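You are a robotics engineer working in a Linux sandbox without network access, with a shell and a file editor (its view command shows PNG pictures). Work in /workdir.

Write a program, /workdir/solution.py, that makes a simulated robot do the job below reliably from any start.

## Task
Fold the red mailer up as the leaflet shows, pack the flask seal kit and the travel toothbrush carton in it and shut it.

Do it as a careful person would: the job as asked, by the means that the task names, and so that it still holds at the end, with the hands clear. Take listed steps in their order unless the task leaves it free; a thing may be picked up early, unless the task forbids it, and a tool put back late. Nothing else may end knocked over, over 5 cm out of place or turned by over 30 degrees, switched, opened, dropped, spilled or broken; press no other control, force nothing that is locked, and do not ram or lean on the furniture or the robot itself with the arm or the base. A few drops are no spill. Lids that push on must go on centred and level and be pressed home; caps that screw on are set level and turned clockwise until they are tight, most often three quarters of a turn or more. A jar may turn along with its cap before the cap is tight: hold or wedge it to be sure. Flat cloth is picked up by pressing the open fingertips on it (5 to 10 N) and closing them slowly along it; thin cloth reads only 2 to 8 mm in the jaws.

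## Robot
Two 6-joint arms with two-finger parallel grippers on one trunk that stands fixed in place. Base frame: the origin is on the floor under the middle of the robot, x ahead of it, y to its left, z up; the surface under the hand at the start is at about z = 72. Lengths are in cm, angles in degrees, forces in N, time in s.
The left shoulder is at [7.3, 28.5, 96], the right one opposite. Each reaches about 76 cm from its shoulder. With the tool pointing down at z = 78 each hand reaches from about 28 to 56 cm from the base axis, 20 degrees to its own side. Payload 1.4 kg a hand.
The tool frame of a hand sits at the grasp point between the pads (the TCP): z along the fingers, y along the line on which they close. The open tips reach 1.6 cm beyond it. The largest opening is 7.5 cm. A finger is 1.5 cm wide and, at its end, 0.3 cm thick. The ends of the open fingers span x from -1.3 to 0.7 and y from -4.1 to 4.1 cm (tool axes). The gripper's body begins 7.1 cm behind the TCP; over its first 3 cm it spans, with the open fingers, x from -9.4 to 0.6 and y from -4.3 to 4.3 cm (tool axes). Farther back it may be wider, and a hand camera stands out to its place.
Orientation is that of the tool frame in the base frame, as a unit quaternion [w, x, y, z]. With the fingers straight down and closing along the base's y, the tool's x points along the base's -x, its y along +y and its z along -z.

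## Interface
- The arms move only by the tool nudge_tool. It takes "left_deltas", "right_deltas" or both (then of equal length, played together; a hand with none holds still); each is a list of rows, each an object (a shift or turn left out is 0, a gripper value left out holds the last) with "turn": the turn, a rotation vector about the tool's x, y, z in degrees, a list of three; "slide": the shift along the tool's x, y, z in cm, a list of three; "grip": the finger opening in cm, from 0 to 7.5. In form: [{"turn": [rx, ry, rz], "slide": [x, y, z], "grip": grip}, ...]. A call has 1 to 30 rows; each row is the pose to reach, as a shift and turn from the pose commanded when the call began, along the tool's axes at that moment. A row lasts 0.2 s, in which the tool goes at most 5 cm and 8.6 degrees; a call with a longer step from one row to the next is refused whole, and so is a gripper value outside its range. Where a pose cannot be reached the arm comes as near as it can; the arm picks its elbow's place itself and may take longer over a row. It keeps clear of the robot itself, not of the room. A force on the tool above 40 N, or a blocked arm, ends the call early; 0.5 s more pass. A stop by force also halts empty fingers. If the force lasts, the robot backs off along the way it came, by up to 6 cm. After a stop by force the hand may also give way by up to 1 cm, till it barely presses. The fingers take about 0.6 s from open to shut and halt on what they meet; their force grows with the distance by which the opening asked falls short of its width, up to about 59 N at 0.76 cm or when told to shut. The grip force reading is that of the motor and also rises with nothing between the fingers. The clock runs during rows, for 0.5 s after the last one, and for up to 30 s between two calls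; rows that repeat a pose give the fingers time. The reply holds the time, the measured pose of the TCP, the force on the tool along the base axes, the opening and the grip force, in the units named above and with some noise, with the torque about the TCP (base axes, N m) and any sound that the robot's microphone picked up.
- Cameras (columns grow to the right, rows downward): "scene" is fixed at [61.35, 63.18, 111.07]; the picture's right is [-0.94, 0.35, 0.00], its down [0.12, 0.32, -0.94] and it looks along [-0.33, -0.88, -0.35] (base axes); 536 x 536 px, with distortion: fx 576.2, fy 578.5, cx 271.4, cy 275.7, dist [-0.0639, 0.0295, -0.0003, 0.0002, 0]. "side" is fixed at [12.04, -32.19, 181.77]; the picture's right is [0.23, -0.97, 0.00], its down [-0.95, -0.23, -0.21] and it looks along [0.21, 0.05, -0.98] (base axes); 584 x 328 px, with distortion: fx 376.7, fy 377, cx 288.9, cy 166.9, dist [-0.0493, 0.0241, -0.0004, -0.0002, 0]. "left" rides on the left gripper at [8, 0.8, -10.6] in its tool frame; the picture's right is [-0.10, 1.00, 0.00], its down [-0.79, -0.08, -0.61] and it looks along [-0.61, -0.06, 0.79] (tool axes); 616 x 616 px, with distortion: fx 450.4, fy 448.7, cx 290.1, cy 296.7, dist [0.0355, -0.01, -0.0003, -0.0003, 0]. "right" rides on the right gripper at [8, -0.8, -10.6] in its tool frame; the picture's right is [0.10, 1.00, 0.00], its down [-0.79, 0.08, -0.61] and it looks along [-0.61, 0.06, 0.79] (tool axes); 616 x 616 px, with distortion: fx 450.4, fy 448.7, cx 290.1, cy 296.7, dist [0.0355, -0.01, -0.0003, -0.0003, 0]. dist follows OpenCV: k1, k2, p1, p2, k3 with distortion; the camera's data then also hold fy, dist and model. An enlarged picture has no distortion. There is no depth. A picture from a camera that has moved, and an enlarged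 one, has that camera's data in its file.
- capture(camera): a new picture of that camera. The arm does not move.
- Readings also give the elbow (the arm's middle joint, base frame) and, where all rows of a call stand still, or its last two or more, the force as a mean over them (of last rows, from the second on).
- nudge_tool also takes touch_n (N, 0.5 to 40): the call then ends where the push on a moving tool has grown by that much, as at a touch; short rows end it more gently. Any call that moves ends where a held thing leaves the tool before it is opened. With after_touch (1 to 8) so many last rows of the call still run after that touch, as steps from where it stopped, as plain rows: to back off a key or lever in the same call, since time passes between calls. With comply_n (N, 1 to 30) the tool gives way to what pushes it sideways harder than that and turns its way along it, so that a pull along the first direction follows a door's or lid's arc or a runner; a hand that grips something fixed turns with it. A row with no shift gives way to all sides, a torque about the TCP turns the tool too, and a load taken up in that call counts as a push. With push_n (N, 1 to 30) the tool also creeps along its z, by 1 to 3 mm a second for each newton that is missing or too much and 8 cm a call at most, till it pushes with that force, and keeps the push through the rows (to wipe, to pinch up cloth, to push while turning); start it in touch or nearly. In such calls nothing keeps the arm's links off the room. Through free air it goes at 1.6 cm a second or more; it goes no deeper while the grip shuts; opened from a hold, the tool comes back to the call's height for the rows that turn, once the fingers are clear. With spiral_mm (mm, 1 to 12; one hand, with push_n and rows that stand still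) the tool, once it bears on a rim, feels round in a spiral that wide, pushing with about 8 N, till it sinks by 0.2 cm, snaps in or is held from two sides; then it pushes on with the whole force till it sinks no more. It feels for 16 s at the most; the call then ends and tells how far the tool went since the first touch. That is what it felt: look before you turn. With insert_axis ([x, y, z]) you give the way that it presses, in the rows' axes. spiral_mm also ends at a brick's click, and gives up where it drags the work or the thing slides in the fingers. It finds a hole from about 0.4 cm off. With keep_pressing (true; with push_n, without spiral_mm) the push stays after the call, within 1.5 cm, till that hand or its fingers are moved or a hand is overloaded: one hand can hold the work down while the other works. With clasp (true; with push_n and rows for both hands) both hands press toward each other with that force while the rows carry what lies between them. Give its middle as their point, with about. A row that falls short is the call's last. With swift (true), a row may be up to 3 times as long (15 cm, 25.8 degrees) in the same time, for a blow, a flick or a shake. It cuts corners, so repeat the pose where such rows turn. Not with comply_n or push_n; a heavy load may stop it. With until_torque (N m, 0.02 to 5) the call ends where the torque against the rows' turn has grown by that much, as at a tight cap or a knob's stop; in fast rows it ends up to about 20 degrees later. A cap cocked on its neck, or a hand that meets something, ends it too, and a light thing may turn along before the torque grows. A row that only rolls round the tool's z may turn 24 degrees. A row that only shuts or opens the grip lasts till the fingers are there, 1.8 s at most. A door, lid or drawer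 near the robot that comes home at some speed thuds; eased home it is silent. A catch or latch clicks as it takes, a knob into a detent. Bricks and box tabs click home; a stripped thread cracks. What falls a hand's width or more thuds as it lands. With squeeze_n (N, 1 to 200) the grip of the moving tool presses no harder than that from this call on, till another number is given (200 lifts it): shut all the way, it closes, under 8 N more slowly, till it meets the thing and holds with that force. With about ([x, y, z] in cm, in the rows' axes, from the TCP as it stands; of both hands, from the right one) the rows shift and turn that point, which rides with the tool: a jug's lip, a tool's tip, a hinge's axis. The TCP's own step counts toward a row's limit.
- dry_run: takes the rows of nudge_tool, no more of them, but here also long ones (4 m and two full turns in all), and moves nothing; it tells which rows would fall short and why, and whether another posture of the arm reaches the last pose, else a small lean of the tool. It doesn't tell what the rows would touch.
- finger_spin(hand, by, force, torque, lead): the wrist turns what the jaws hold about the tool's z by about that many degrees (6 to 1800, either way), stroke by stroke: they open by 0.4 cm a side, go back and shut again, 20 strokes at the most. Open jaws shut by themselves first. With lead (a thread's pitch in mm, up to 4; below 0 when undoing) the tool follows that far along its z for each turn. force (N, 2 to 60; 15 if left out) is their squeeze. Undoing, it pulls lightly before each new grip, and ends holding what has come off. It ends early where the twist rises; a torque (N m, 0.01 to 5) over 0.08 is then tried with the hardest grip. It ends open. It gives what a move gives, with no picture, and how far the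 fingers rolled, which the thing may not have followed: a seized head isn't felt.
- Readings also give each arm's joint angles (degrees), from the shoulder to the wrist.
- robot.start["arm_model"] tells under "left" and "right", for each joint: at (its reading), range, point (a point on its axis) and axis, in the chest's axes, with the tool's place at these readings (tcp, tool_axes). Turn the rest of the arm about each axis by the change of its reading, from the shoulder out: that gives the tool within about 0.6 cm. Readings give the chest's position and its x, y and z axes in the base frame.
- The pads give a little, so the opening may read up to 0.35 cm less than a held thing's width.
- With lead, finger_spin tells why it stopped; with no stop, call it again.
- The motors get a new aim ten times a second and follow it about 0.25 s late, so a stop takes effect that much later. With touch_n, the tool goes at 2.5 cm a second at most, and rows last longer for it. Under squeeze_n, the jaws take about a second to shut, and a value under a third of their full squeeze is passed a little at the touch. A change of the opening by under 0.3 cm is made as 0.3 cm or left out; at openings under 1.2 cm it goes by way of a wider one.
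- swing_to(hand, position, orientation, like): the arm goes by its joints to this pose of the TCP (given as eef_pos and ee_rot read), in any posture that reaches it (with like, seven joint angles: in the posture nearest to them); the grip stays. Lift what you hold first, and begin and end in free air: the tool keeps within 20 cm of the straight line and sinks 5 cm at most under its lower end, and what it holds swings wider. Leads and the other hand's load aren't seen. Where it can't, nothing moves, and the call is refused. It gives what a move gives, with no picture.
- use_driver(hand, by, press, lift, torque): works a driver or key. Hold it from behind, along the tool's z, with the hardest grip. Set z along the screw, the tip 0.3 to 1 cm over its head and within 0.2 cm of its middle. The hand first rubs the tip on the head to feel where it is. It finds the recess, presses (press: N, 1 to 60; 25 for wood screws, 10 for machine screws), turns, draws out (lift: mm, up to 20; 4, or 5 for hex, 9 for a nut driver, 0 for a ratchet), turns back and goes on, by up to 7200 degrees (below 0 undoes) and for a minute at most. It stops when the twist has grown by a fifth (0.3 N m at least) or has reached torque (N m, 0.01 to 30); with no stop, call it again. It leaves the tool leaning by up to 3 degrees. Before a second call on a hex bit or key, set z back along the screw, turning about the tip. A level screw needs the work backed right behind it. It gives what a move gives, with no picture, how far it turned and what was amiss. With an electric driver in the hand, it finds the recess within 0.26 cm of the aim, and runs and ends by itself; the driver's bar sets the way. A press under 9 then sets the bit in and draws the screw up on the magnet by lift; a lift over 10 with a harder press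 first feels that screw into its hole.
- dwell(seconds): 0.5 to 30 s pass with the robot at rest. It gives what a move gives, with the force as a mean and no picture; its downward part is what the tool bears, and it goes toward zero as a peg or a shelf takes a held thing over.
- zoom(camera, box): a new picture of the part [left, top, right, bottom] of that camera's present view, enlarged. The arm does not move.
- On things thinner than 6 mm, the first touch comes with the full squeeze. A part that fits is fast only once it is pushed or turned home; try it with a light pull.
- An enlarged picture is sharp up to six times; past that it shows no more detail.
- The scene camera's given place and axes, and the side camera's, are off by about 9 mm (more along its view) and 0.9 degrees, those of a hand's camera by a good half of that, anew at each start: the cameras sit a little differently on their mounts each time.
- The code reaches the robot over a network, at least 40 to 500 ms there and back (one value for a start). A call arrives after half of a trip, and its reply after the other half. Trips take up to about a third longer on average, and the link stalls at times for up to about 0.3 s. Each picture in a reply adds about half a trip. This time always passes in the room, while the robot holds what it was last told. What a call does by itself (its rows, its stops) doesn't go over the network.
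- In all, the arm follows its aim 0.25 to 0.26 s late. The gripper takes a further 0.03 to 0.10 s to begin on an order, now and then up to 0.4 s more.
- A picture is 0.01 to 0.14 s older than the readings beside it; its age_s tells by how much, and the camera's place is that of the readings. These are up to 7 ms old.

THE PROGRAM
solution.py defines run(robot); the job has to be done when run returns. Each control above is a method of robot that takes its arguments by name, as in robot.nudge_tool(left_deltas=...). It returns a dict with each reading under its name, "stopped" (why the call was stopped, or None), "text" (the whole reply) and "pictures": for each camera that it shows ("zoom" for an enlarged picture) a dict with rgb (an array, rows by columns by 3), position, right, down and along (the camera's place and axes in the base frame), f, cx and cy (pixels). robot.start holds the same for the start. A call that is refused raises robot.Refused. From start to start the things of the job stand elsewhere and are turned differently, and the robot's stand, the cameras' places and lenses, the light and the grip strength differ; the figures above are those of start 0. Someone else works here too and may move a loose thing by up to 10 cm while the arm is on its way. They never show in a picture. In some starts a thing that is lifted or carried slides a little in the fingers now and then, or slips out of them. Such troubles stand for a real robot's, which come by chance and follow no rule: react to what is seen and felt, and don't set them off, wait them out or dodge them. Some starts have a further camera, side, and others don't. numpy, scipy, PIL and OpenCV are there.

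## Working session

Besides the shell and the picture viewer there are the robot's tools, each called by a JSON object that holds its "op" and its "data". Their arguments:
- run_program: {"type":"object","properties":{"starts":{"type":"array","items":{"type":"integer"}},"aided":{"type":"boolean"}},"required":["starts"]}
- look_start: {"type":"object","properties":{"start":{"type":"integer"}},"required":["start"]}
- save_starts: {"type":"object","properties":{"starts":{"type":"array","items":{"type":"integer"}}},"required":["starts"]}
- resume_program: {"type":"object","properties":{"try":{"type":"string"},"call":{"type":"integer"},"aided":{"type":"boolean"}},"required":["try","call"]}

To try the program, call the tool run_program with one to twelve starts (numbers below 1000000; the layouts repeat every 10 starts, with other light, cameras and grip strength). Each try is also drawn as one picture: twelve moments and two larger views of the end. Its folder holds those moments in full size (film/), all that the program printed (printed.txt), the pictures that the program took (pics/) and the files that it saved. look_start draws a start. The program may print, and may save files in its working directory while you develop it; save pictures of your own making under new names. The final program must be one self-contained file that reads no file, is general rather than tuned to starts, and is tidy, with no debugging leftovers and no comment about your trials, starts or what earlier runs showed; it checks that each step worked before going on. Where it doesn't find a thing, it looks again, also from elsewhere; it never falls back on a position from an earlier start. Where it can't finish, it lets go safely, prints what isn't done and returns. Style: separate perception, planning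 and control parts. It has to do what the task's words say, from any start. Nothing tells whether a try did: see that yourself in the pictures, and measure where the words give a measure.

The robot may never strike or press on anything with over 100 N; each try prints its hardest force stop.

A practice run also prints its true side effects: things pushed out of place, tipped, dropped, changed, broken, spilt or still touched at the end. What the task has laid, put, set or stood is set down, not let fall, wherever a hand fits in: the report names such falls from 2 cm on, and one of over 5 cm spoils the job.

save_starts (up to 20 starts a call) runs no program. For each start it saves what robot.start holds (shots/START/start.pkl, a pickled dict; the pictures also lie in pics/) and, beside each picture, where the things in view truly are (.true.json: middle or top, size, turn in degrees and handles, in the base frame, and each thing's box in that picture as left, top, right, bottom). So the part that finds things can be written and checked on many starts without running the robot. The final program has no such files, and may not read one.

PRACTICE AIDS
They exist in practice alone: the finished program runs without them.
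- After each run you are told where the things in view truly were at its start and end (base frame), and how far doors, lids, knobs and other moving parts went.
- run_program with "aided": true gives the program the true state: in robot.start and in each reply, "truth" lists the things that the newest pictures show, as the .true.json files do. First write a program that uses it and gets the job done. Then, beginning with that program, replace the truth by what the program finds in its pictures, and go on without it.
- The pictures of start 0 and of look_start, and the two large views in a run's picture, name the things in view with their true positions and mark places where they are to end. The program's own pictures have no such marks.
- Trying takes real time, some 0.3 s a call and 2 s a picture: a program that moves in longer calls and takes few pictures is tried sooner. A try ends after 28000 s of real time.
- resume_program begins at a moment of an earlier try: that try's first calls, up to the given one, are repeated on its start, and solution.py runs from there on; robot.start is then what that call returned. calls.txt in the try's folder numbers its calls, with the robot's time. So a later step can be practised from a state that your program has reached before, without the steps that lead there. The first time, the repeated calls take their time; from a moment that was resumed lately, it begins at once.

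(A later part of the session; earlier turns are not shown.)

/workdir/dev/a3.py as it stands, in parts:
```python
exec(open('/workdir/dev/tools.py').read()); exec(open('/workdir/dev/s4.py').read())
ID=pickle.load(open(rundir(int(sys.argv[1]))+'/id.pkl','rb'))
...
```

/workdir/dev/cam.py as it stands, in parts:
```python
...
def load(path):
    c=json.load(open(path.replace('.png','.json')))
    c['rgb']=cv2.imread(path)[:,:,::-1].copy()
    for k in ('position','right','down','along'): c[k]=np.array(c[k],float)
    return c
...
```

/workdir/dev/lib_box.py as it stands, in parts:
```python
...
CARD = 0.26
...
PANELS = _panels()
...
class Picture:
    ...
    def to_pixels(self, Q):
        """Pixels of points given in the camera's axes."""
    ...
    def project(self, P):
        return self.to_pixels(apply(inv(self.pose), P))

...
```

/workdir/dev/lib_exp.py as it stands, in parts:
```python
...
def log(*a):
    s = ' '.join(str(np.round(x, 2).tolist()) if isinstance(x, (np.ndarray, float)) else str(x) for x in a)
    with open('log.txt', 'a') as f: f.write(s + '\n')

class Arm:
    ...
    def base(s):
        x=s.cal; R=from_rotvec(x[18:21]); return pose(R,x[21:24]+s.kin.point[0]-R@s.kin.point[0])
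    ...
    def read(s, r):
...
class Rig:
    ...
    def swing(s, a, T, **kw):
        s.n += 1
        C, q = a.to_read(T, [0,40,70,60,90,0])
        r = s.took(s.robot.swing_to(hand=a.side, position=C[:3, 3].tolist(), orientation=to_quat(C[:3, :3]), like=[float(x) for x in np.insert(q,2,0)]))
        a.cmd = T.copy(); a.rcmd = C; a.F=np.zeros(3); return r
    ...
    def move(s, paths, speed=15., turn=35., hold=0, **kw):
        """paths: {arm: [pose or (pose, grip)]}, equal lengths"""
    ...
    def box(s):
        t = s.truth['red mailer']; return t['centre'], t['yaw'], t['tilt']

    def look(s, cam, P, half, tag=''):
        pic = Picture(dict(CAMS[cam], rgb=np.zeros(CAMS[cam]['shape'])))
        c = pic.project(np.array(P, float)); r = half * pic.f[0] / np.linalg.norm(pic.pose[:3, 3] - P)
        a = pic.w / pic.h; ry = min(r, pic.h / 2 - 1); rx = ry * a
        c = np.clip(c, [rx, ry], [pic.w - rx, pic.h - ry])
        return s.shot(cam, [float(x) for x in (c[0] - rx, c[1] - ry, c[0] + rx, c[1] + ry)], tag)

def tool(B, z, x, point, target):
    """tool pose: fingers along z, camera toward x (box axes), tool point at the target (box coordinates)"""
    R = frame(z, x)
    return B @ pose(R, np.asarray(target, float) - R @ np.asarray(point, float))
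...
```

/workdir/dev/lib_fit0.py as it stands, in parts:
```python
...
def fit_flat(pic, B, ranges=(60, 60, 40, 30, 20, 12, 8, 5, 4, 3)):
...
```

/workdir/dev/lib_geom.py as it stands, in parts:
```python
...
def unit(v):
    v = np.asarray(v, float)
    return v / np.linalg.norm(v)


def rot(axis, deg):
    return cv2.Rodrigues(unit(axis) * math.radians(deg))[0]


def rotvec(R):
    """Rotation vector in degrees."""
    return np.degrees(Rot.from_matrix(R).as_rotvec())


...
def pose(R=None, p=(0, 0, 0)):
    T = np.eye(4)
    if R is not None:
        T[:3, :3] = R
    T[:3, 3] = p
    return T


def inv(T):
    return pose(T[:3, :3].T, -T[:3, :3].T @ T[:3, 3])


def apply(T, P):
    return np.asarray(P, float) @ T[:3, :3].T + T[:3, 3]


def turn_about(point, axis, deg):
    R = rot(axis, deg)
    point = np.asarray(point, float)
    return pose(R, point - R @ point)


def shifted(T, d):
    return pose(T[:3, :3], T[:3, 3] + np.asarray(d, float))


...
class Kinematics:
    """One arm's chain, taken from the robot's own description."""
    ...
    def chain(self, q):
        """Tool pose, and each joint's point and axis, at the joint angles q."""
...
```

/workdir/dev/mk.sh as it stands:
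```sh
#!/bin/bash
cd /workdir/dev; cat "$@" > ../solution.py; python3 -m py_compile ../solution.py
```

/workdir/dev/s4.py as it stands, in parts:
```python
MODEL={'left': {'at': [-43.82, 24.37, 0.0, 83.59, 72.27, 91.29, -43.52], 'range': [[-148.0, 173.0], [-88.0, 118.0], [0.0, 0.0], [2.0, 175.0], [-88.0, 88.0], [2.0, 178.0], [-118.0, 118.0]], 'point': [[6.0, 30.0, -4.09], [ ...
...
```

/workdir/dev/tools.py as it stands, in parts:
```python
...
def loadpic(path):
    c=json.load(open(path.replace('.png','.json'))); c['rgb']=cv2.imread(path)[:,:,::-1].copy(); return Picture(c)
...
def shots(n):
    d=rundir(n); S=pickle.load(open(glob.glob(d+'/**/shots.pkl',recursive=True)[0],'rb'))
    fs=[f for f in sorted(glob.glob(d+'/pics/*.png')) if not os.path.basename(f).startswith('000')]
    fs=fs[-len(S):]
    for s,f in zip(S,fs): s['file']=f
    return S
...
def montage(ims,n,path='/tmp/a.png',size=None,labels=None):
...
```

```bash
cd /workdir; cat > dev/e5.py <<'E'
def run(robot):
    g=Rig(robot); L,R=g.L,g.R
    def where():
        g.look('side',[45,5,72],30); c,y,_=g.box(); t=g.truth['red mailer front wall']['centre']; b=g.truth['red mailer back wall']['centre']
        return np.array(c[:2]),y
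    c,y=where()
    def at(p,w,z=(0.1,0,-1),x=(-1,0,0)): return tool(np.eye(4),z,x,[0,0,1.6],[p[0],p[1],72+w])
    g.swing(R,at(c,6))
    def trial(F,d,speed=8,z=(0.1,0,-1),x=(-1,0,0),grip=7.5,turn=0,ff=0):
        c,y=where(); d=np.array(d,float)
        g.move({R:[(at(c,3,z,x),grip),at(c,.6,z,x),(at(c,.3,z,x),grip,[0,0,-F])]},hold=2)
        m0=R.meas.copy(); c0,y0=where()
        T=turn_about([*(c+d),72],[0,0,1],turn)@at(c+d,.3,z,x)
        g.move({R:[(T,grip,[0,0,-F])]},hold=1,speed=speed)
        m1=R.meas.copy(); f=R.force; c1,y1=where()
        log('F',F,'speed',speed,'z',z,'grip',grip,'hand',(apply(m1,[0,0,1.6])-apply(m0,[0,0,1.6])),rotvec(m1[:3,:3]@m0[:3,:3].T)[2],'blank',c1-c0,y1-y0,'force',f)
        g.move({R:[(shifted(R.meas,[0,0,3]),grip,[0,0,0])]})
    trial(3,(-6,0)); trial(6,(6,0)); trial(10,(-7,0)); trial(3,(0,-6)); trial(3,(4,4)); trial(3,(0,-6),speed=2); trial(3,(0,6),speed=20)
    trial(3,(0,-6),z=(0,.5,-1),grip=7.5); trial(3,(0,6),z=(0,.5,-1),grip=7.5)
    trial(3,(-5,0),z=(.5,0,-1)); trial(4,(0,0),turn=-40);trial(8,(0,0),turn=40)
E
dev/mk.sh lib_geom.py lib_box.py s4.py lib_exp.py e5.py; sed -i "s/t=g.truth\['red mailer front wall'\]\['centre'\]; b=.*//" dev/e5.py; dev/mk.sh lib_geom.py lib_box.py s4.py lib_exp.py e5.py; python3 dev/mock.py 4
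```

```text
Traceback (most recent call last):
  File "/workdir/dev/mock.py", line 36, in <module>
    m=Mock(int(sys.argv[1])); run(m); print('ok',m.calls,'calls')
                              ~~~^^^
  File "<string>", line 379, in run
  File "<string>", line 287, in swing
  File "<string>", line 257, in to_read
RuntimeError: UNREACHABLE right 1.23 [41. 76. 25. 72. 94. 43.]
```

```bash
cd /workdir; sed -i "s/z=(0.1,0,-1)/z=(0.25,0.1,-1)/g; s/z=(0,.5,-1)/z=(0.2,.5,-1)/g" dev/e5.py; dev/mk.sh lib_geom.py lib_box.py s4.py lib_exp.py e5.py; python3 dev/mock.py 4
```

```text
Traceback (most recent call last):
  File "/workdir/dev/mock.py", line 36, in <module>
    m=Mock(int(sys.argv[1])); run(m); print('ok',m.calls,'calls')
                              ~~~^^^
  File "<string>", line 389, in run
  File "<string>", line 385, in trial
  File "<string>", line 323, in move
  File "<string>", line 257, in to_read
RuntimeError: UNREACHABLE right 0.84 [38. 86. 22. 59. 94. 40.]
```

```bash
cd /workdir; sed -i "s/def at(p,w,z=(0.25,0.1,-1),x=(-1,0,0)): return tool(np.eye(4),z,x,/def at(p,w,z=(0.25,0.1,-1),x=None): return tool(np.eye(4),z,(-z[0],-z[1],0),/; s/trial(6,(6,0)); trial(10,(-7,0))/trial(6,(-4,-3)); trial(10,(5,0))/" dev/e5.py; dev/mk.sh lib_geom.py lib_box.py s4.py lib_exp.py e5.py; python3 dev/mock.py 4 39 2 -102
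```

```text
ok 74 calls
```

{"op": "run_program", "data": {"starts": [4], "aided": true}}

```text
start 4: the program ran to its end; ended at 66 s after 74 calls; force stops 0; side effects: none; picture: runs/023_start4/film.png
truly, at the start (base frame, cm): red mailer middle [45.6, 6.1, 72.1], turned -102.0 degrees; flask seal kit middle [56.2, 40.2, 72.9], turned -168.0 degrees; red mailer inside top [46.0, 6.0, 72.3], turned -102.0 degrees; travel toothbrush carton middle [52.6, -21.5, 72.9], turned -156.0 degrees; red mailer right inner wall middle [41.3, -13.3, 72.1], turned to -0.0 degrees (shut 90.0, open 0.0); red mailer right wall top middle [42.0, -10.0, 72.1], turned to -0.0 degrees (shut 90.0, open 0.0); red mailer left inner wall middle [49.9, 25.5, 72.1], turned to -0.0 degrees (shut 90.0, open 0.0)
truly, at the end (base frame, cm): red mailer middle [42.4, 2.8, 72.2], turned -105.0 degrees; flask seal kit middle [56.2, 40.2, 72.9], turned -168.0 degrees; red mailer inside top [42.7, 2.7, 72.3], turned -105.0 degrees; travel toothbrush carton middle [52.6, -21.5, 72.9], turned -156.0 degrees; red mailer front wall middle [34.4, 4.9, 72.2], turned to 0.0 degrees (shut 90.0, open 0.0); red mailer back wall middle [50.4, 0.7, 72.1], turned to -0.0 degrees (shut 90.0, open 0.0); red mailer right outer wall middle [39.1, -9.8, 72.2], turned to 0.0 degrees (shut 90.0, open 0.0); red mailer right front ear middle [31.5, -6.5, 72.2], turned to 0.0 degrees (shut 90.0, open 0.0); red mailer right back ear middle [47.3, -10.6, 72.2], turned to 0.0 degrees (shut 90.0, open 0.0); red mailer left outer wall middle [45.6, 15.4, 72.2], turned to 0.0 degrees (shut 90.0, open 0.0); red mailer left front ear middle [37.4, 16.2, 72.2], turned to 0.0 degrees (shut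 90.0, open 0.0); red mailer right wall top middle [38.2, -13.2, 72.2], turned to 0.0 degrees (shut 90.0, open 0.0); red mailer left back ear middle [53.2, 12.1, 72.2], turned to 0.0 degrees (shut 90.0, open 0.0); red mailer lid middle [58.3, -1.3, 72.1], turned to 0.0 degrees (shut 90.0, open 0.0); red mailer left wall top middle [46.5, 18.7, 72.2], turned to -0.0 degrees (shut 90.0, open 0.0); red mailer right inner wall middle [37.4, -16.5, 72.2], turned to 0.0 degrees (shut 90.0, open 0.0)
truly, parts that move: red mailer right inner wall turns from 90 (shut) to 0 (open) degrees: -0 at the start, -0 to -0 on the way, 0 at the end; red mailer right wall top turns from 90 (shut) to 0 (open) degrees: -0 at the start, -0 to -0 on the way, 0 at the end; red mailer left inner wall turns from 90 (shut) to 0 (open) degrees: -0 at the start, -0 to -0 on the way, 0 at the end; red mailer front wall turns from 90 (shut) to 0 (open) degrees: 0 at the start, 0 to 0 on the way, 0 at the end; red mailer back wall turns from 90 (shut) to 0 (open) degrees: -0 at the start, -0 to -0 on the way, -0 at the end; red mailer left outer wall turns from 90 (shut) to 0 (open) degrees: -0 at the start, -0 to -0 on the way, 0 at the end; red mailer right outer wall turns from 90 (shut) to 0 (open) degrees: -0 at the start, -0 to -0 on the way, 0 at the end; red mailer left front ear turns from 90 (shut) to 0 (open) degrees: -0 at the start, -0 to -0 on the way, 0 at the end
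```

```bash
cd /workdir; cat runs/023_start4/log.txt
```

```text
F 3 speed 8 z (0.25, 0.1, -1) grip 7.5 hand [-4.64, 0.35, 0.06] -0.73 blank [-1.8, 0.1] 0.0 force [-1.3, -3.6, 3.9]
F 6 speed 8 z (0.25, 0.1, -1) grip 7.5 hand [-2.41, -1.89, 0.08] 0.29 blank [-1.6, -1.5] 0.0 force [3.0, 1.6, 7.1]
F 10 speed 8 z (0.25, 0.1, -1) grip 7.5 hand [1.11, -0.39, -0.07] 0.39 blank [0.8, -0.2] 0.0 force [-7.6, -0.8, 13.2]
F 3 speed 8 z (0.25, 0.1, -1) grip 7.5 hand [0.26, -4.89, 0.11] 0.27 blank [0.0, -2.0] 1.0 force [1.7, 2.0, 1.7]
F 3 speed 8 z (0.25, 0.1, -1) grip 7.5 hand [3.28, 3.38, -0.03] 0.34 blank [1.8, 1.9] -2.0 force [-4.0, -4.1, 3.1]
F 3 speed 2 z (0.25, 0.1, -1) grip 7.5 hand [0.46, -4.82, 0.1] 0.3 blank [0.1, -3.4] 1.0 force [1.8, 2.2, 1.9]
F 3 speed 20 z (0.25, 0.1, -1) grip 7.5 hand [0.16, 5.43, 0.03] -0.16 blank [0.0, 2.1] -1.0 force [-2.7, -5.6, 4.1]
F 3 speed 8 z (0.2, 0.5, -1) grip 7.5 hand [0.4, -4.7, 0.03] 1.02 blank [0.1, -2.1] 1.0 force [2.4, 3.0, 2.0]
F 3 speed 8 z (0.2, 0.5, -1) grip 7.5 hand [0.09, 5.2, 0.01] -0.74 blank [0.1, 2.3] -1.0 force [-0.9, -2.9, 4.4]
F 3 speed 8 z (0.5, 0, -1) grip 7.5 hand [-3.75, 0.27, 0.08] -0.44 blank [-2.1, -0.1] -2.0 force [4.9, 4.4, 3.1]
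F 4 speed 8 z (0.25, 0.1, -1) grip 7.5 hand [1.11, -0.0, 0.02] -39.77 blank [-0.5, 0.1] -1.0 force [-2.0, -3.4, 3.1]
F 8 speed 8 z (0.25, 0.1, -1) grip 7.5 hand [-0.35, -0.34, -0.01] 38.91 blank [0.1, 0.0] 1.0 force [-0.5, -0.6, 6.9]
```

```bash
cd /workdir; cat > dev/rect.py <<'E'
exec(open('/workdir/dev/tools.py').read())
def rect(pic,s=3.0,x0=0,x1=105,y0=-75,y1=75):
    ys=np.arange(y1,y0,-1/s); xs=np.arange(x1,x0,-1/s); Y,X=np.meshgrid(ys,xs)
    P=np.stack([X,Y,np.full_like(X,72)],-1); Q=apply(inv(pic.pose),P); px=pic.to_pixels(Q).astype(np.float32)
    im=cv2.remap(pic.rgb,px[...,0],px[...,1],cv2.INTER_LINEAR); im[Q[...,2]<5]=0
    return im
if __name__=='__main__':
    ims=[]
    for n in range(10):
        a=rect(loadpic(f'/workdir/shots/{n}/pics/000_side.png')); b=rect(loadpic(f'/workdir/shots/{n}/pics/000_scene.png'))
        m=a.sum(2)==0; a[m]=b[m]
        for x in range(0,105,20): cv2.line(a,(0,int((105-x)*3)),(450,int((105-x)*3)),(0,255,255),1); cv2.putText(a,str(x),(0,int((105-x)*3)),0,.4,(0,255,255))
        for y in range(-60,75,20): cv2.line(a,(int((75-y)*3),0),(int((75-y)*3),315),(0,255,255) if y else (0,255,0),1)
        ims.append(a)
    montage(ims,4)
E
python3 dev/rect.py
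```

```text
(no output)
```

View /tmp/a.png

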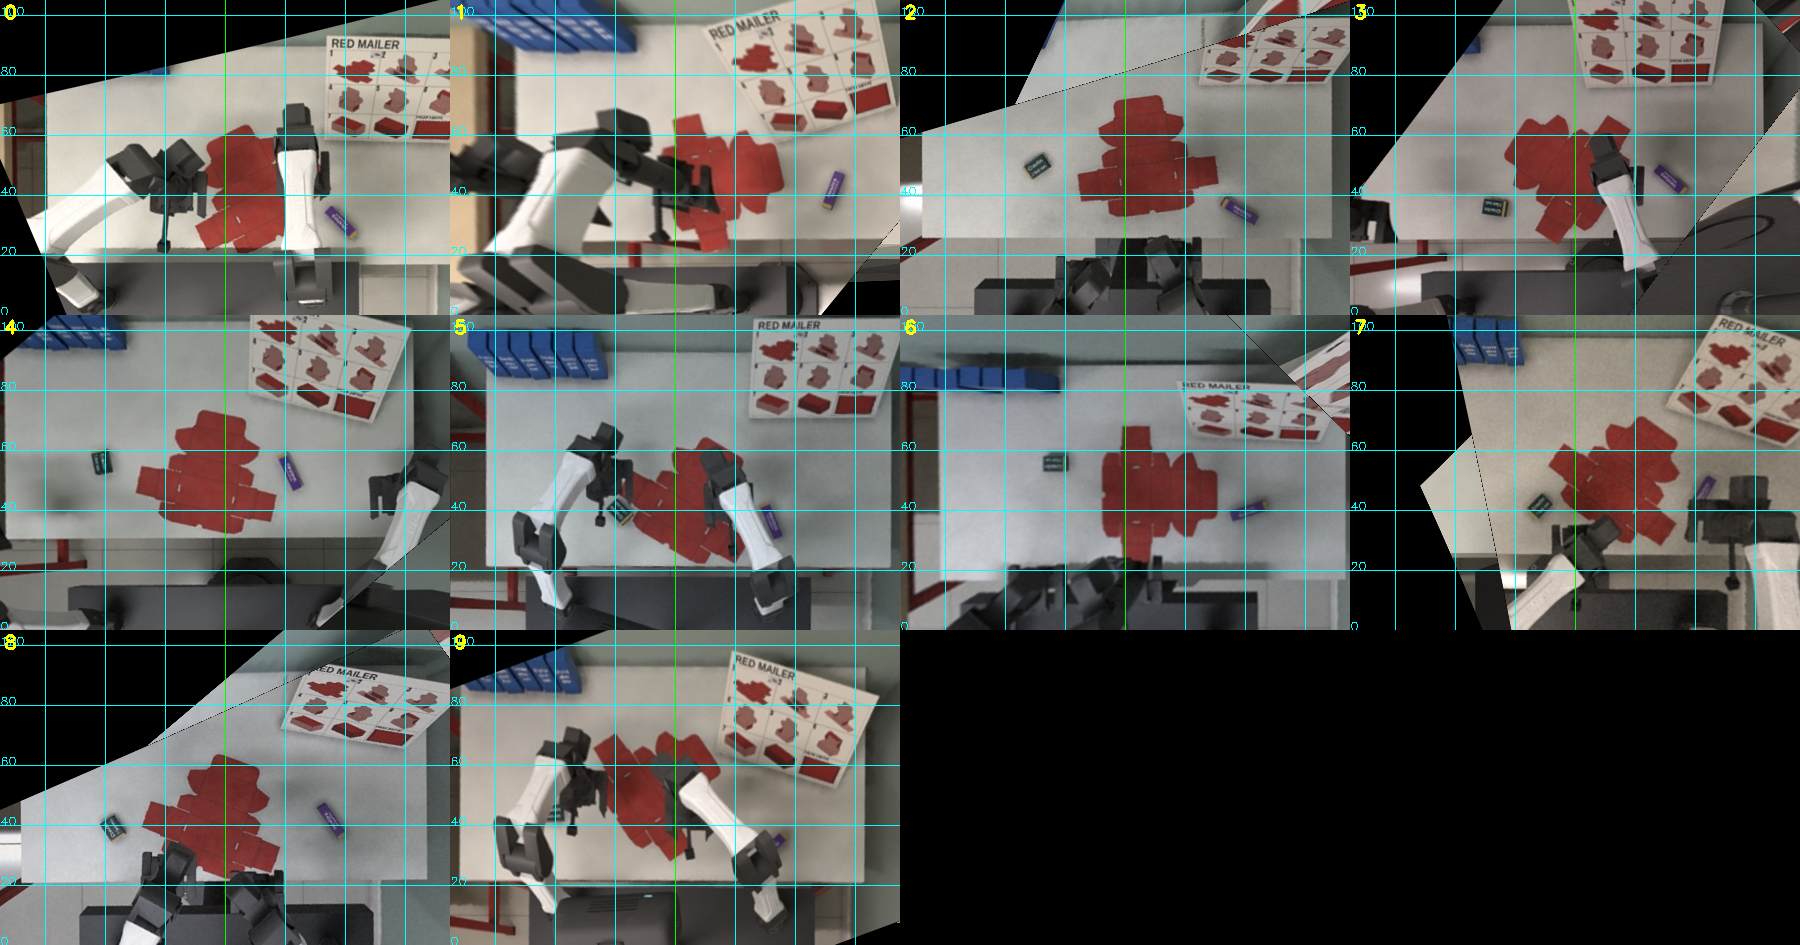

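```bash
cd /workdir; cat dev/lib_fit0.py; cat dev/a2.py | head -70; python3 - <<'E'
exec(open('dev/s4.py').read())
import numpy as np
np.set_printoptions(suppress=True,precision=2,linewidth=160)
m=MODEL['right']
for k in m: print(k,np.array(m[k]).tolist())
E
```

```text
def _samples(step=0.35):
    out = {}
    for name, (_, _, _, outline) in PANELS.items():
        o = np.array(outline, float)
        P, N = [], []
        loops = [o]
        if name == 'base':
            loops += [np.array([(s * 9.2 + du, dv) for du, dv in ((-.245, -1.08), (-.245, 1.08), (.245, 1.08), (.245, -1.08))]) for s in (1, -1)]
        for loop in loops:
            for a, b in zip(loop, np.roll(loop, -1, 0)):
                length = np.linalg.norm(b - a)
                n = max(1, int(length / step))
                for t in (np.arange(n) + .5) / n:
                    P.append(a + t * (b - a)); N.append((b - a) / length)
        out[name] = np.array(P), np.array(N)
    return out
SAMPLES = _samples()

def prepare(pic):
    f = cv2.GaussianBlur(pic.rgb.astype(np.float32), (0, 0), 0.8)
    total = f.sum(2) + 12
    pic.share = f[..., 0] / total
    pic.red = f[..., 0] - 0.55 * (f[..., 1] + f[..., 2])
    dark = ((total < 230) & (pic.share < 0.45)).astype(np.uint8)
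    pic.dark = cv2.dilate(cv2.morphologyEx(dark, cv2.MORPH_OPEN, np.ones((9, 9), np.uint8)), np.ones((9, 9), np.uint8))

def sample(img, px):
    px = px.astype(np.float32)
    return cv2.remap(img, px[..., 0], px[..., 1], cv2.INTER_LINEAR, borderMode=cv2.BORDER_REPLICATE)

def flat_points():
    P, D = [], []
    for name, (p, d) in SAMPLES.items():
        for a, t in zip(p, d):
            o = a + 0.12 * np.array([t[1], -t[0]])
            slot = abs(abs(o[0]) - 9.2) < .245 and abs(o[1]) < 1.08
            o2 = a + 0.42 * np.array([t[1], -t[0]])
            if slot or all(cv2.pointPolygonTest(np.array(v[3], np.float32), tuple(x), False) < 0 for v in PANELS.values() for x in (o, o2)):
                P.append([*a, CARD]); D.append([*t, 0])
    return np.array(P), np.array(D)
FP, FD = flat_points()

def fit_flat(pic, B, ranges=(60, 60, 40, 30, 20, 12, 8, 5, 4, 3)):
    prepare(pic)
    P = apply(B, FP); O = apply(B, FP + 0.05 * FD)
    T0 = pic.pose.copy(); x = np.zeros(6)
    def cam(x): return T0 @ pose(from_rotvec(x[3:]), x[:3])
    for R in ranges:
        pic.pose = cam(x)
        px = pic.project(P); t = pic.project(O) - px; t /= np.linalg.norm(t, axis=1)[:, None] + 1e-9
        n = np.c_[-t[:, 1], t[:, 0]]
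        ok = (px > 4).all(1) & (px < [pic.w - 5, pic.h - 5]).all(1)
        k = np.arange(-R - 2, R + 3)
        line = px[ok, None] + k[None, :, None] * n[ok, None]
        red = sample(pic.red, line); share = sample(pic.share, line); dark = sample(pic.dark, line)
        g = (red[:, 1:-3] - red[:, 3:-1])
        good = (share[:, :-4] > .47) & (share[:, 4:] < .5) & (dark[:, 2:-2] == 0) & (g > 8)
        good[:, 1:-1] &= (g[:, 1:-1] >= g[:, :-2]) & (g[:, 1:-1] >= g[:, 2:]); good[:, 0] = good[:, -1] = False
        cost = np.where(good, np.abs(k[2:-2]), 1e9); j = cost.argmin(1); i = np.arange(len(j)); has = good[i, j]
        i, j = i[has], j[has]
        sub = 0.5 * (g[i, j - 1] - g[i, j + 1]) / (g[i, j - 1] - 2 * g[i, j] + g[i, j + 1] - 1e-6)
        idx = np.flatnonzero(ok)[i]; tgt = px[idx] + (k[2:-2][j] + sub)[:, None] * n[idx]
        def res(x): return ((pic.to_pixels(apply(inv(cam(x)), P[idx])) - tgt) * n[idx]).sum(1)
        for it in range(4):
            r = res(x); J = np.array([(res(x + 1e-3 * e) - r) / 1e-3 for e in np.eye(6)]).T
            s = max(0.5, R / 4); w = 1 / (1 + (r / s) ** 2) / (s * s * 4)
            W = np.diag(1 / np.array([1.2] * 3 + [4.] * 3) ** 2)
            H = J.T @ (J * w[:, None]) + W
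            x = x - np.linalg.solve(H, J.T @ (w * r) + W @ x)
    pic.pose = cam(x); r = res(x)
    return len(r), np.median(np.abs(r)), np.sqrt(np.diag(np.linalg.inv(H)))
exec(open('/workdir/dev/tools.py').read())
from scipy.optimize import least_squares
st=pickle.load(open('shots/4/start.pkl','rb'))
out=pickle.load(open('/tmp/cal4.pkl','rb'))
for side in ('left','right'):
    K=Kinematics(st['arm_model'][side],np.array(st['chest position']))
    D=[o for o in out if o[0]==side and o[7][:3].max()<0.14]
    print(side,'fk vs reading',np.max([gap(K.chain(o[1])[0],o[2]) for o in D],0), 'mount',D[0][3][:3,3])
    def torque(q):
        T,pts,ax=K.chain(q)
        ms=[(1.5,(pts[1]+pts[2])/2,1),(1.0,(pts[2]+pts[3])/2,2),(0.4,pts[4],3),(1.0,apply(T,[-4.3,0,-10]),5)]
        return np.array([sum(m*np.cross(p-pts[i],[0,0,-.0981])@ax[i] for m,p,l in ms if l>=i) for i in range(6)])
    TQ=[torque(o[1]) for o in D]
    for mode in (0,1,2,3):
        def res(x,raw=False):
            r=[]
            for o,tq in zip(D,TQ):
                q=o[1]; dq=x[:6].copy()
                if mode>=1: dq=dq+x[12:18]*tq
                if mode>=3: dq=dq+x[24:30]*np.tanh(tq/0.05)
                T=K.chain(q+dq)[0]@inv(K.chain(q)[0])@o[2]
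                if mode>=2: T=turn_about(K.point[0],[0,0,1],0)@pose(from_rotvec(x[18:21]),x[21:24]+K.point[0]-from_rotvec(x[18:21])@K.point[0])@T
                C=T@o[3]@pose(from_rotvec(x[9:12]),x[6:9])
                E=o[4]@inv(o[3]); C=C@inv(o[3])
                r.append(np.r_[C[:3,3]-E[:3,3],0.3*rotvec(C[:3,:3]@E[:3,:3].T)])
            return np.array(r) if raw else np.r_[np.ravel(r),0.02*x[:6],0.1*x[6:]]
        s=least_squares(res,np.zeros(30)); r=res(s.x,True)
        print(mode,'rms',np.sqrt((r**2).mean(0))/[1,1,1,.3,.3,.3],'dq',s.x[:6],'mount',s.x[6:12],'sag',s.x[12:18],'base',s.x[18:24],'bl',s.x[24:])
        if mode==2: open('/workdir/dev/s4.py','a').write("CAL=globals().get('CAL',{}); CAL[%r]=%r\n"%(side,np.round(s.x,4).tolist()))
at [-27.99, 25.93, 0.0, 83.58, 69.66, 90.91, -27.88]
range [[-148.0, 173.0], [-88.0, 118.0], [0.0, 0.0], [2.0, 175.0], [-88.0, 88.0], [2.0, 178.0], [-118.0, 118.0]]
point [[6.0, -30.0, -4.09], [7.77, -30.94, 0.0], [7.77, -30.94, 0.0], [17.96, -36.35, 23.74], [40.12, -48.13, 21.22], [43.7, -50.04, 13.88], [40.24, -48.26, 10.29]]
axis [[0.0, 0.0, 1.0], [0.4693, 0.8831, 0.0], [0.0, 0.0, 0.0], [0.4693, 0.8831, 0.0], [0.4693, 0.8831, 0.0], [-0.883, 0.4692, -0.0145], [0.0054, -0.0208, -0.9998]]
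slides [False, False, False, False, False, False, False]
tcp [35.91, -48.52, -2.83]
tool_axes [[-1.0, 0.002, -0.0054], [0.0021, 0.9998, -0.0208], [0.0054, -0.0208, -0.9998]]
```

```bash
cd /workdir; cat > dev/lib_body.py <<'E'


# ---------------------------------------------------------------------------
# The robot's bulk, as balls [x, y, z, radius]
# ---------------------------------------------------------------------------

def _finger_balls():
    """A finger whose pad lies in the plane y = 0, thickening toward +y."""
    balls = []
    for z, back, thick in ((1.38, -0.9, 0.3), (0.9, -1.3, 0.4), (0.3, -1.8, 0.55), (-0.4, -2.3, 0.75),
                           (-1.3, -3.0, 1.05), (-2.4, -4.0, 1.5), (-3.7, -5.7, 2.1), (-5.6, -9.4, 2.7)):
        r = max(thick / 2, 0.2)
        count = max(2, math.ceil((0.55 - back - 2 * r) / (1.5 * r)) + 1)
        balls += [(x, thick / 2, z, r) for x in np.linspace(back + r, 0.55 - r, count)]
    return np.array(balls)


def _palm_balls():
    balls = [(x, y, -8.5, 1.5) for x in (-8.0, -5.6, -3.2, -0.8) for y in (-2.9, -1.0, 1.0, 2.9)]
    balls += [(-4.3, 0, z, 3.1) for z in (-11.5, -14.0, -16.5, -19.0)]
    balls += [(x, 0, -11.5, 1.0) for x in (0.0, 1.6, 3.2, 4.8, 6.4)]
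    return np.array(balls + [(8.4, 0, -11.2, 2.0)])


FINGER_BALLS, PALM_BALLS = _finger_balls(), _palm_balls()
FINGER_DEPTH = np.r_[FINGER_BALLS[:, 2], FINGER_BALLS[:, 2]]


def hand_balls(opening):
    """Both fingers, then the palm, wrist and camera, in the tool's axes."""
    finger = FINGER_BALLS + (0, opening / 2, 0, 0)
    return np.vstack([finger, finger * (1, -1, 1, 1), PALM_BALLS])


def arm_balls(points, axes):
    """Forearm and wrist motors, from the joints' points and axes."""
    elbow, pitch, yaw, roll = points[2], points[3], points[4], points[5]
    centre = roll + axes[5] * np.dot(yaw - roll, axes[5])
    out = unit(yaw - centre)
    balls = [(*(elbow + s * (pitch - elbow)), 3.6) for s in np.linspace(0, 1, 7)]
    balls += [(*(centre + s * out), 3.2) for s in (5.0, 8.0)]
    balls += [(*((pitch + centre + 7 * out) / 2), 3.0)]
    return np.array(balls)


def moved(T, balls):
    return np.column_stack([apply(T, balls[:, :3]), balls[:, 3]])


def ball_gap(a, b):
    d = np.linalg.norm(a[:, None, :3] - b[None, :, :3], axis=2)
    return float((d - a[:, None, 3] - b[None, :, 3]).min())


def _hull(outline):
    """Outward edge normals and offsets of an outline's convex hull."""
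    o = cv2.convexHull(np.array(outline, np.float32))[:, 0].astype(float)
    t = np.roll(o, -1, 0) - o
    n = np.column_stack([t[:, 1], -t[:, 0]]) / np.linalg.norm(t, axis=1)[:, None]
    n *= np.sign(((o - o.mean(0)) * n).sum(1))[:, None]
    return n, (n * o).sum(1)


HULLS = {name: _hull(panel[3]) for name, panel in PANELS.items()}


def panel_gaps(name, frame_of_panel, balls):
    """Distance of each ball from a panel."""
    P = apply(inv(frame_of_panel), balls[:, :3])
    n, offset = HULLS[name]
    beside = np.maximum((P[:, :2] @ n.T - offset).max(1), 0)
    above = np.maximum(np.abs(P[:, 2] - CARD / 2) - CARD / 2, 0)
    return np.hypot(beside, above) - balls[:, 3]
E
cat > dev/a4.py <<'E'
exec(open('/workdir/dev/tools.py').read())
for f in ('lib_body.py','lib_fit0.py','s4.py','lib_exp.py'): exec(open('/workdir/dev/'+f).read())
st=pickle.load(open('shots/4/start.pkl','rb'))
B=pose(rot([0,0,1],-102.4),[45.6,6.1,72]); corr={}
for c in ('scene','side'):
    p=loadpic(f'shots/4/pics/000_{c}.png'); print(fit_flat(p,B,(16,12,8,5,4,3))); corr[c]=p.pose
A={k:Arm(k,st) for k in ('left','right')}
ims=[]
for run,i in ((18,0),(19,0),(18,1),(19,23)):
    s=shots(run)[i]; p=loadpic(s['file']); p.pose=corr[s['cam']]@inv(loadpic(f"shots/4/pics/000_{s['cam']}.png").given)@p.given
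    k=800/max(p.w,p.h); im=cv2.resize(np.clip(255*(p.rgb/255.)**.6,0,255).astype(np.uint8),None,fx=k,fy=k,interpolation=cv2.INTER_CUBIC); m=np.zeros(im.shape[:2],np.uint8)
    for key,a in (('R',A['right']),('L',A['left'])):
        T,q,w,_=s[key]; T0,pts,ax=a.kin.chain(q+a.cal[:6]); b=np.vstack([moved(T,hand_balls(w)),moved(a.base(),arm_balls(pts,ax))]); m[:]=0
        for x in b:
            c=p.project(x[:3])*k; cv2.circle(m,(int(c[0]),int(c[1])),int(k*p.f[0]*x[3]/np.linalg.norm(x[:3]-p.pose[:3,3])),255,-1)
        cv2.drawContours(im,cv2.findContours(m,cv2.RETR_LIST,cv2.CHAIN_APPROX_NONE)[0],-1,(0,255,0) if key=='R' else (0,255,255),1)
    ims.append(im)
montage(ims,2,size=(800,640))
E
python3 dev/a4.py
```

```text
(450, np.float64(0.08422490850316362), array([0.16, 0.16, 0.14, 0.08, 0.09, 0.08]))
(465, np.float64(0.07275659173493648), array([0.86, 0.99, 0.29, 0.48, 0.42, 0.15]))
```

View /tmp/a.png

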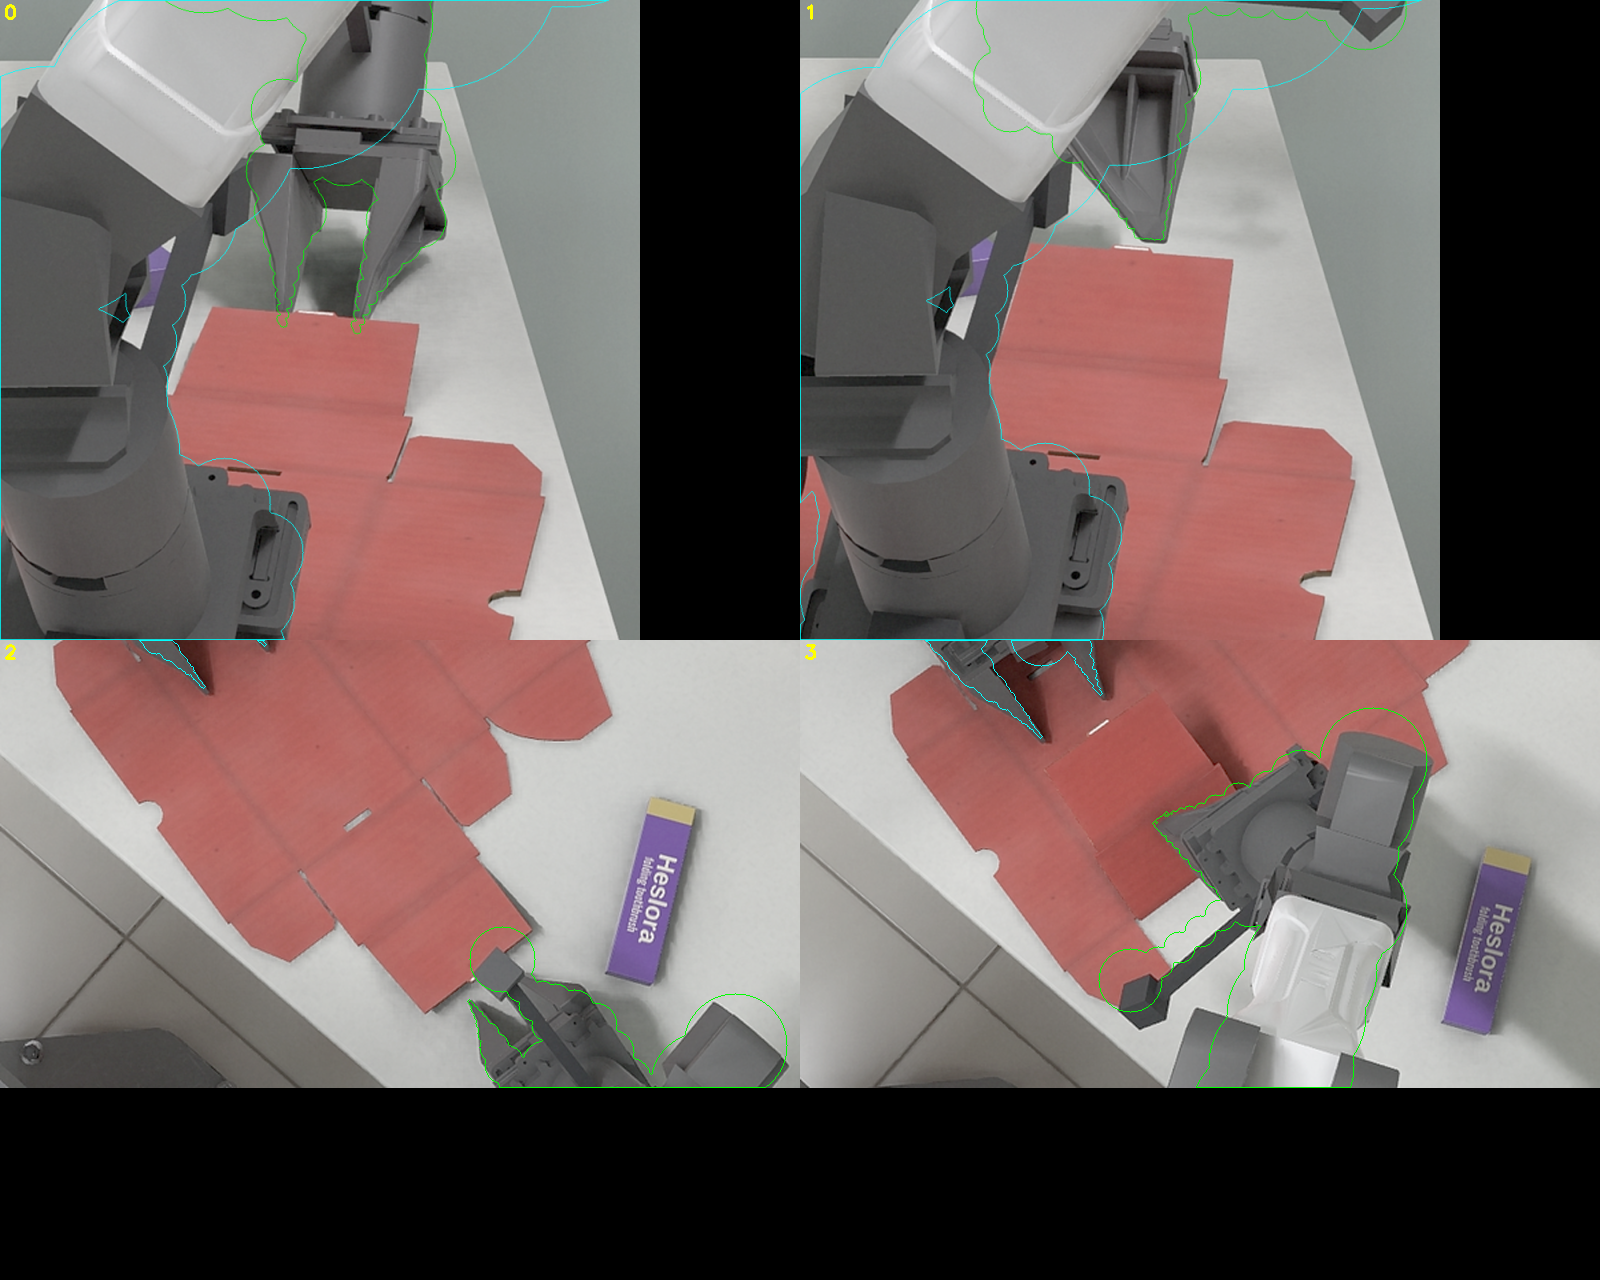

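```bash
cd /workdir; python3 - <<'E'
exec(open('dev/tools.py').read())
np.set_printoptions(precision=3)
for n in (4,0,7):
  st=pickle.load(open(f'shots/{n}/start.pkl','rb'))
  for side in ('left','right'):
    K=Kinematics(st['arm_model'][side],np.array(st['chest position']))
    T,p,a=K.chain([0,0,90,0,90,0]); print(n,side,st['chest position'],T[:3,3],rotvec(T[:3,:3]),p.ravel())
    if n==4: print(a.ravel())
print(st['chest axes'])
E
```

```text
4 left [-0.0, -0.01, 96.0] [ 56.519  29.992 124.008] [ 0.001 89.994 -0.   ] [  6.     29.99   91.91    7.994  29.989  96.      7.998  29.994 122.404  32.494  29.988 128.4    39.888  29.991 132.354  43.424  29.986 128.406]
[ 0.  0. -1. -0.  1.  0. -0.  1. -0. -0.  1. -0. -0. -0.  1. -1.  0. -0.]
4 right [-0.0, -0.01, 96.0] [ 56.527 -30.003 124.01 ] [-0.001 89.999  0.007] [  6.    -30.01   91.91    8.004 -30.009  96.      7.999 -30.005 122.395  32.496 -30.007 128.401  39.894 -30.013 132.352  43.428 -30.009 128.41 ]
[ 0.  0.  1. -0.  1.  0. -0.  1. -0. -0.  1. -0.  0. -0. -1.  1.  0.  0.]
0 left [0.02, 0.0, 95.98] [ 56.546  30.004 123.986] [ 0.    89.995  0.005] [  6.02   30.     91.89    8.017  29.999  95.98    8.016  29.996 122.382  32.518  30.003 128.381  39.916  30.002 132.335  43.448  29.999 128.384]
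0 right [0.02, 0.0, 95.98] [ 56.555 -30.003 123.98 ] [ 0.003 90.005 -0.009] [  6.02  -30.     91.89    8.023 -30.001  95.98    8.023 -29.994 122.375  32.522 -29.997 128.383  39.93  -29.998 132.335  43.452 -30.003 128.382]
7 left [0.02, -0.01, 95.99] [ 56.55   29.988 123.995] [-0.006 89.994  0.002] [  6.02   29.99   91.9     8.017  29.991  95.99    8.02   29.989 122.387  32.519  29.986 128.396  39.925  29.989 132.352  43.449  29.991 128.395]
7 right [0.02, -0.01, 95.99] [ 56.545 -30.011 123.995] [-0.003 89.997  0.   ] [  6.02  -30.01   91.9     8.02  -30.003  95.99    8.022 -30.005 122.392  32.517 -30.007 128.386  39.918 -30.013 132.344  43.447 -30.013 128.392]
[[1.0, 0.0, 0.0], [0.0, 1.0, 0.0], [0.0, 0.0, 1.0]]
```

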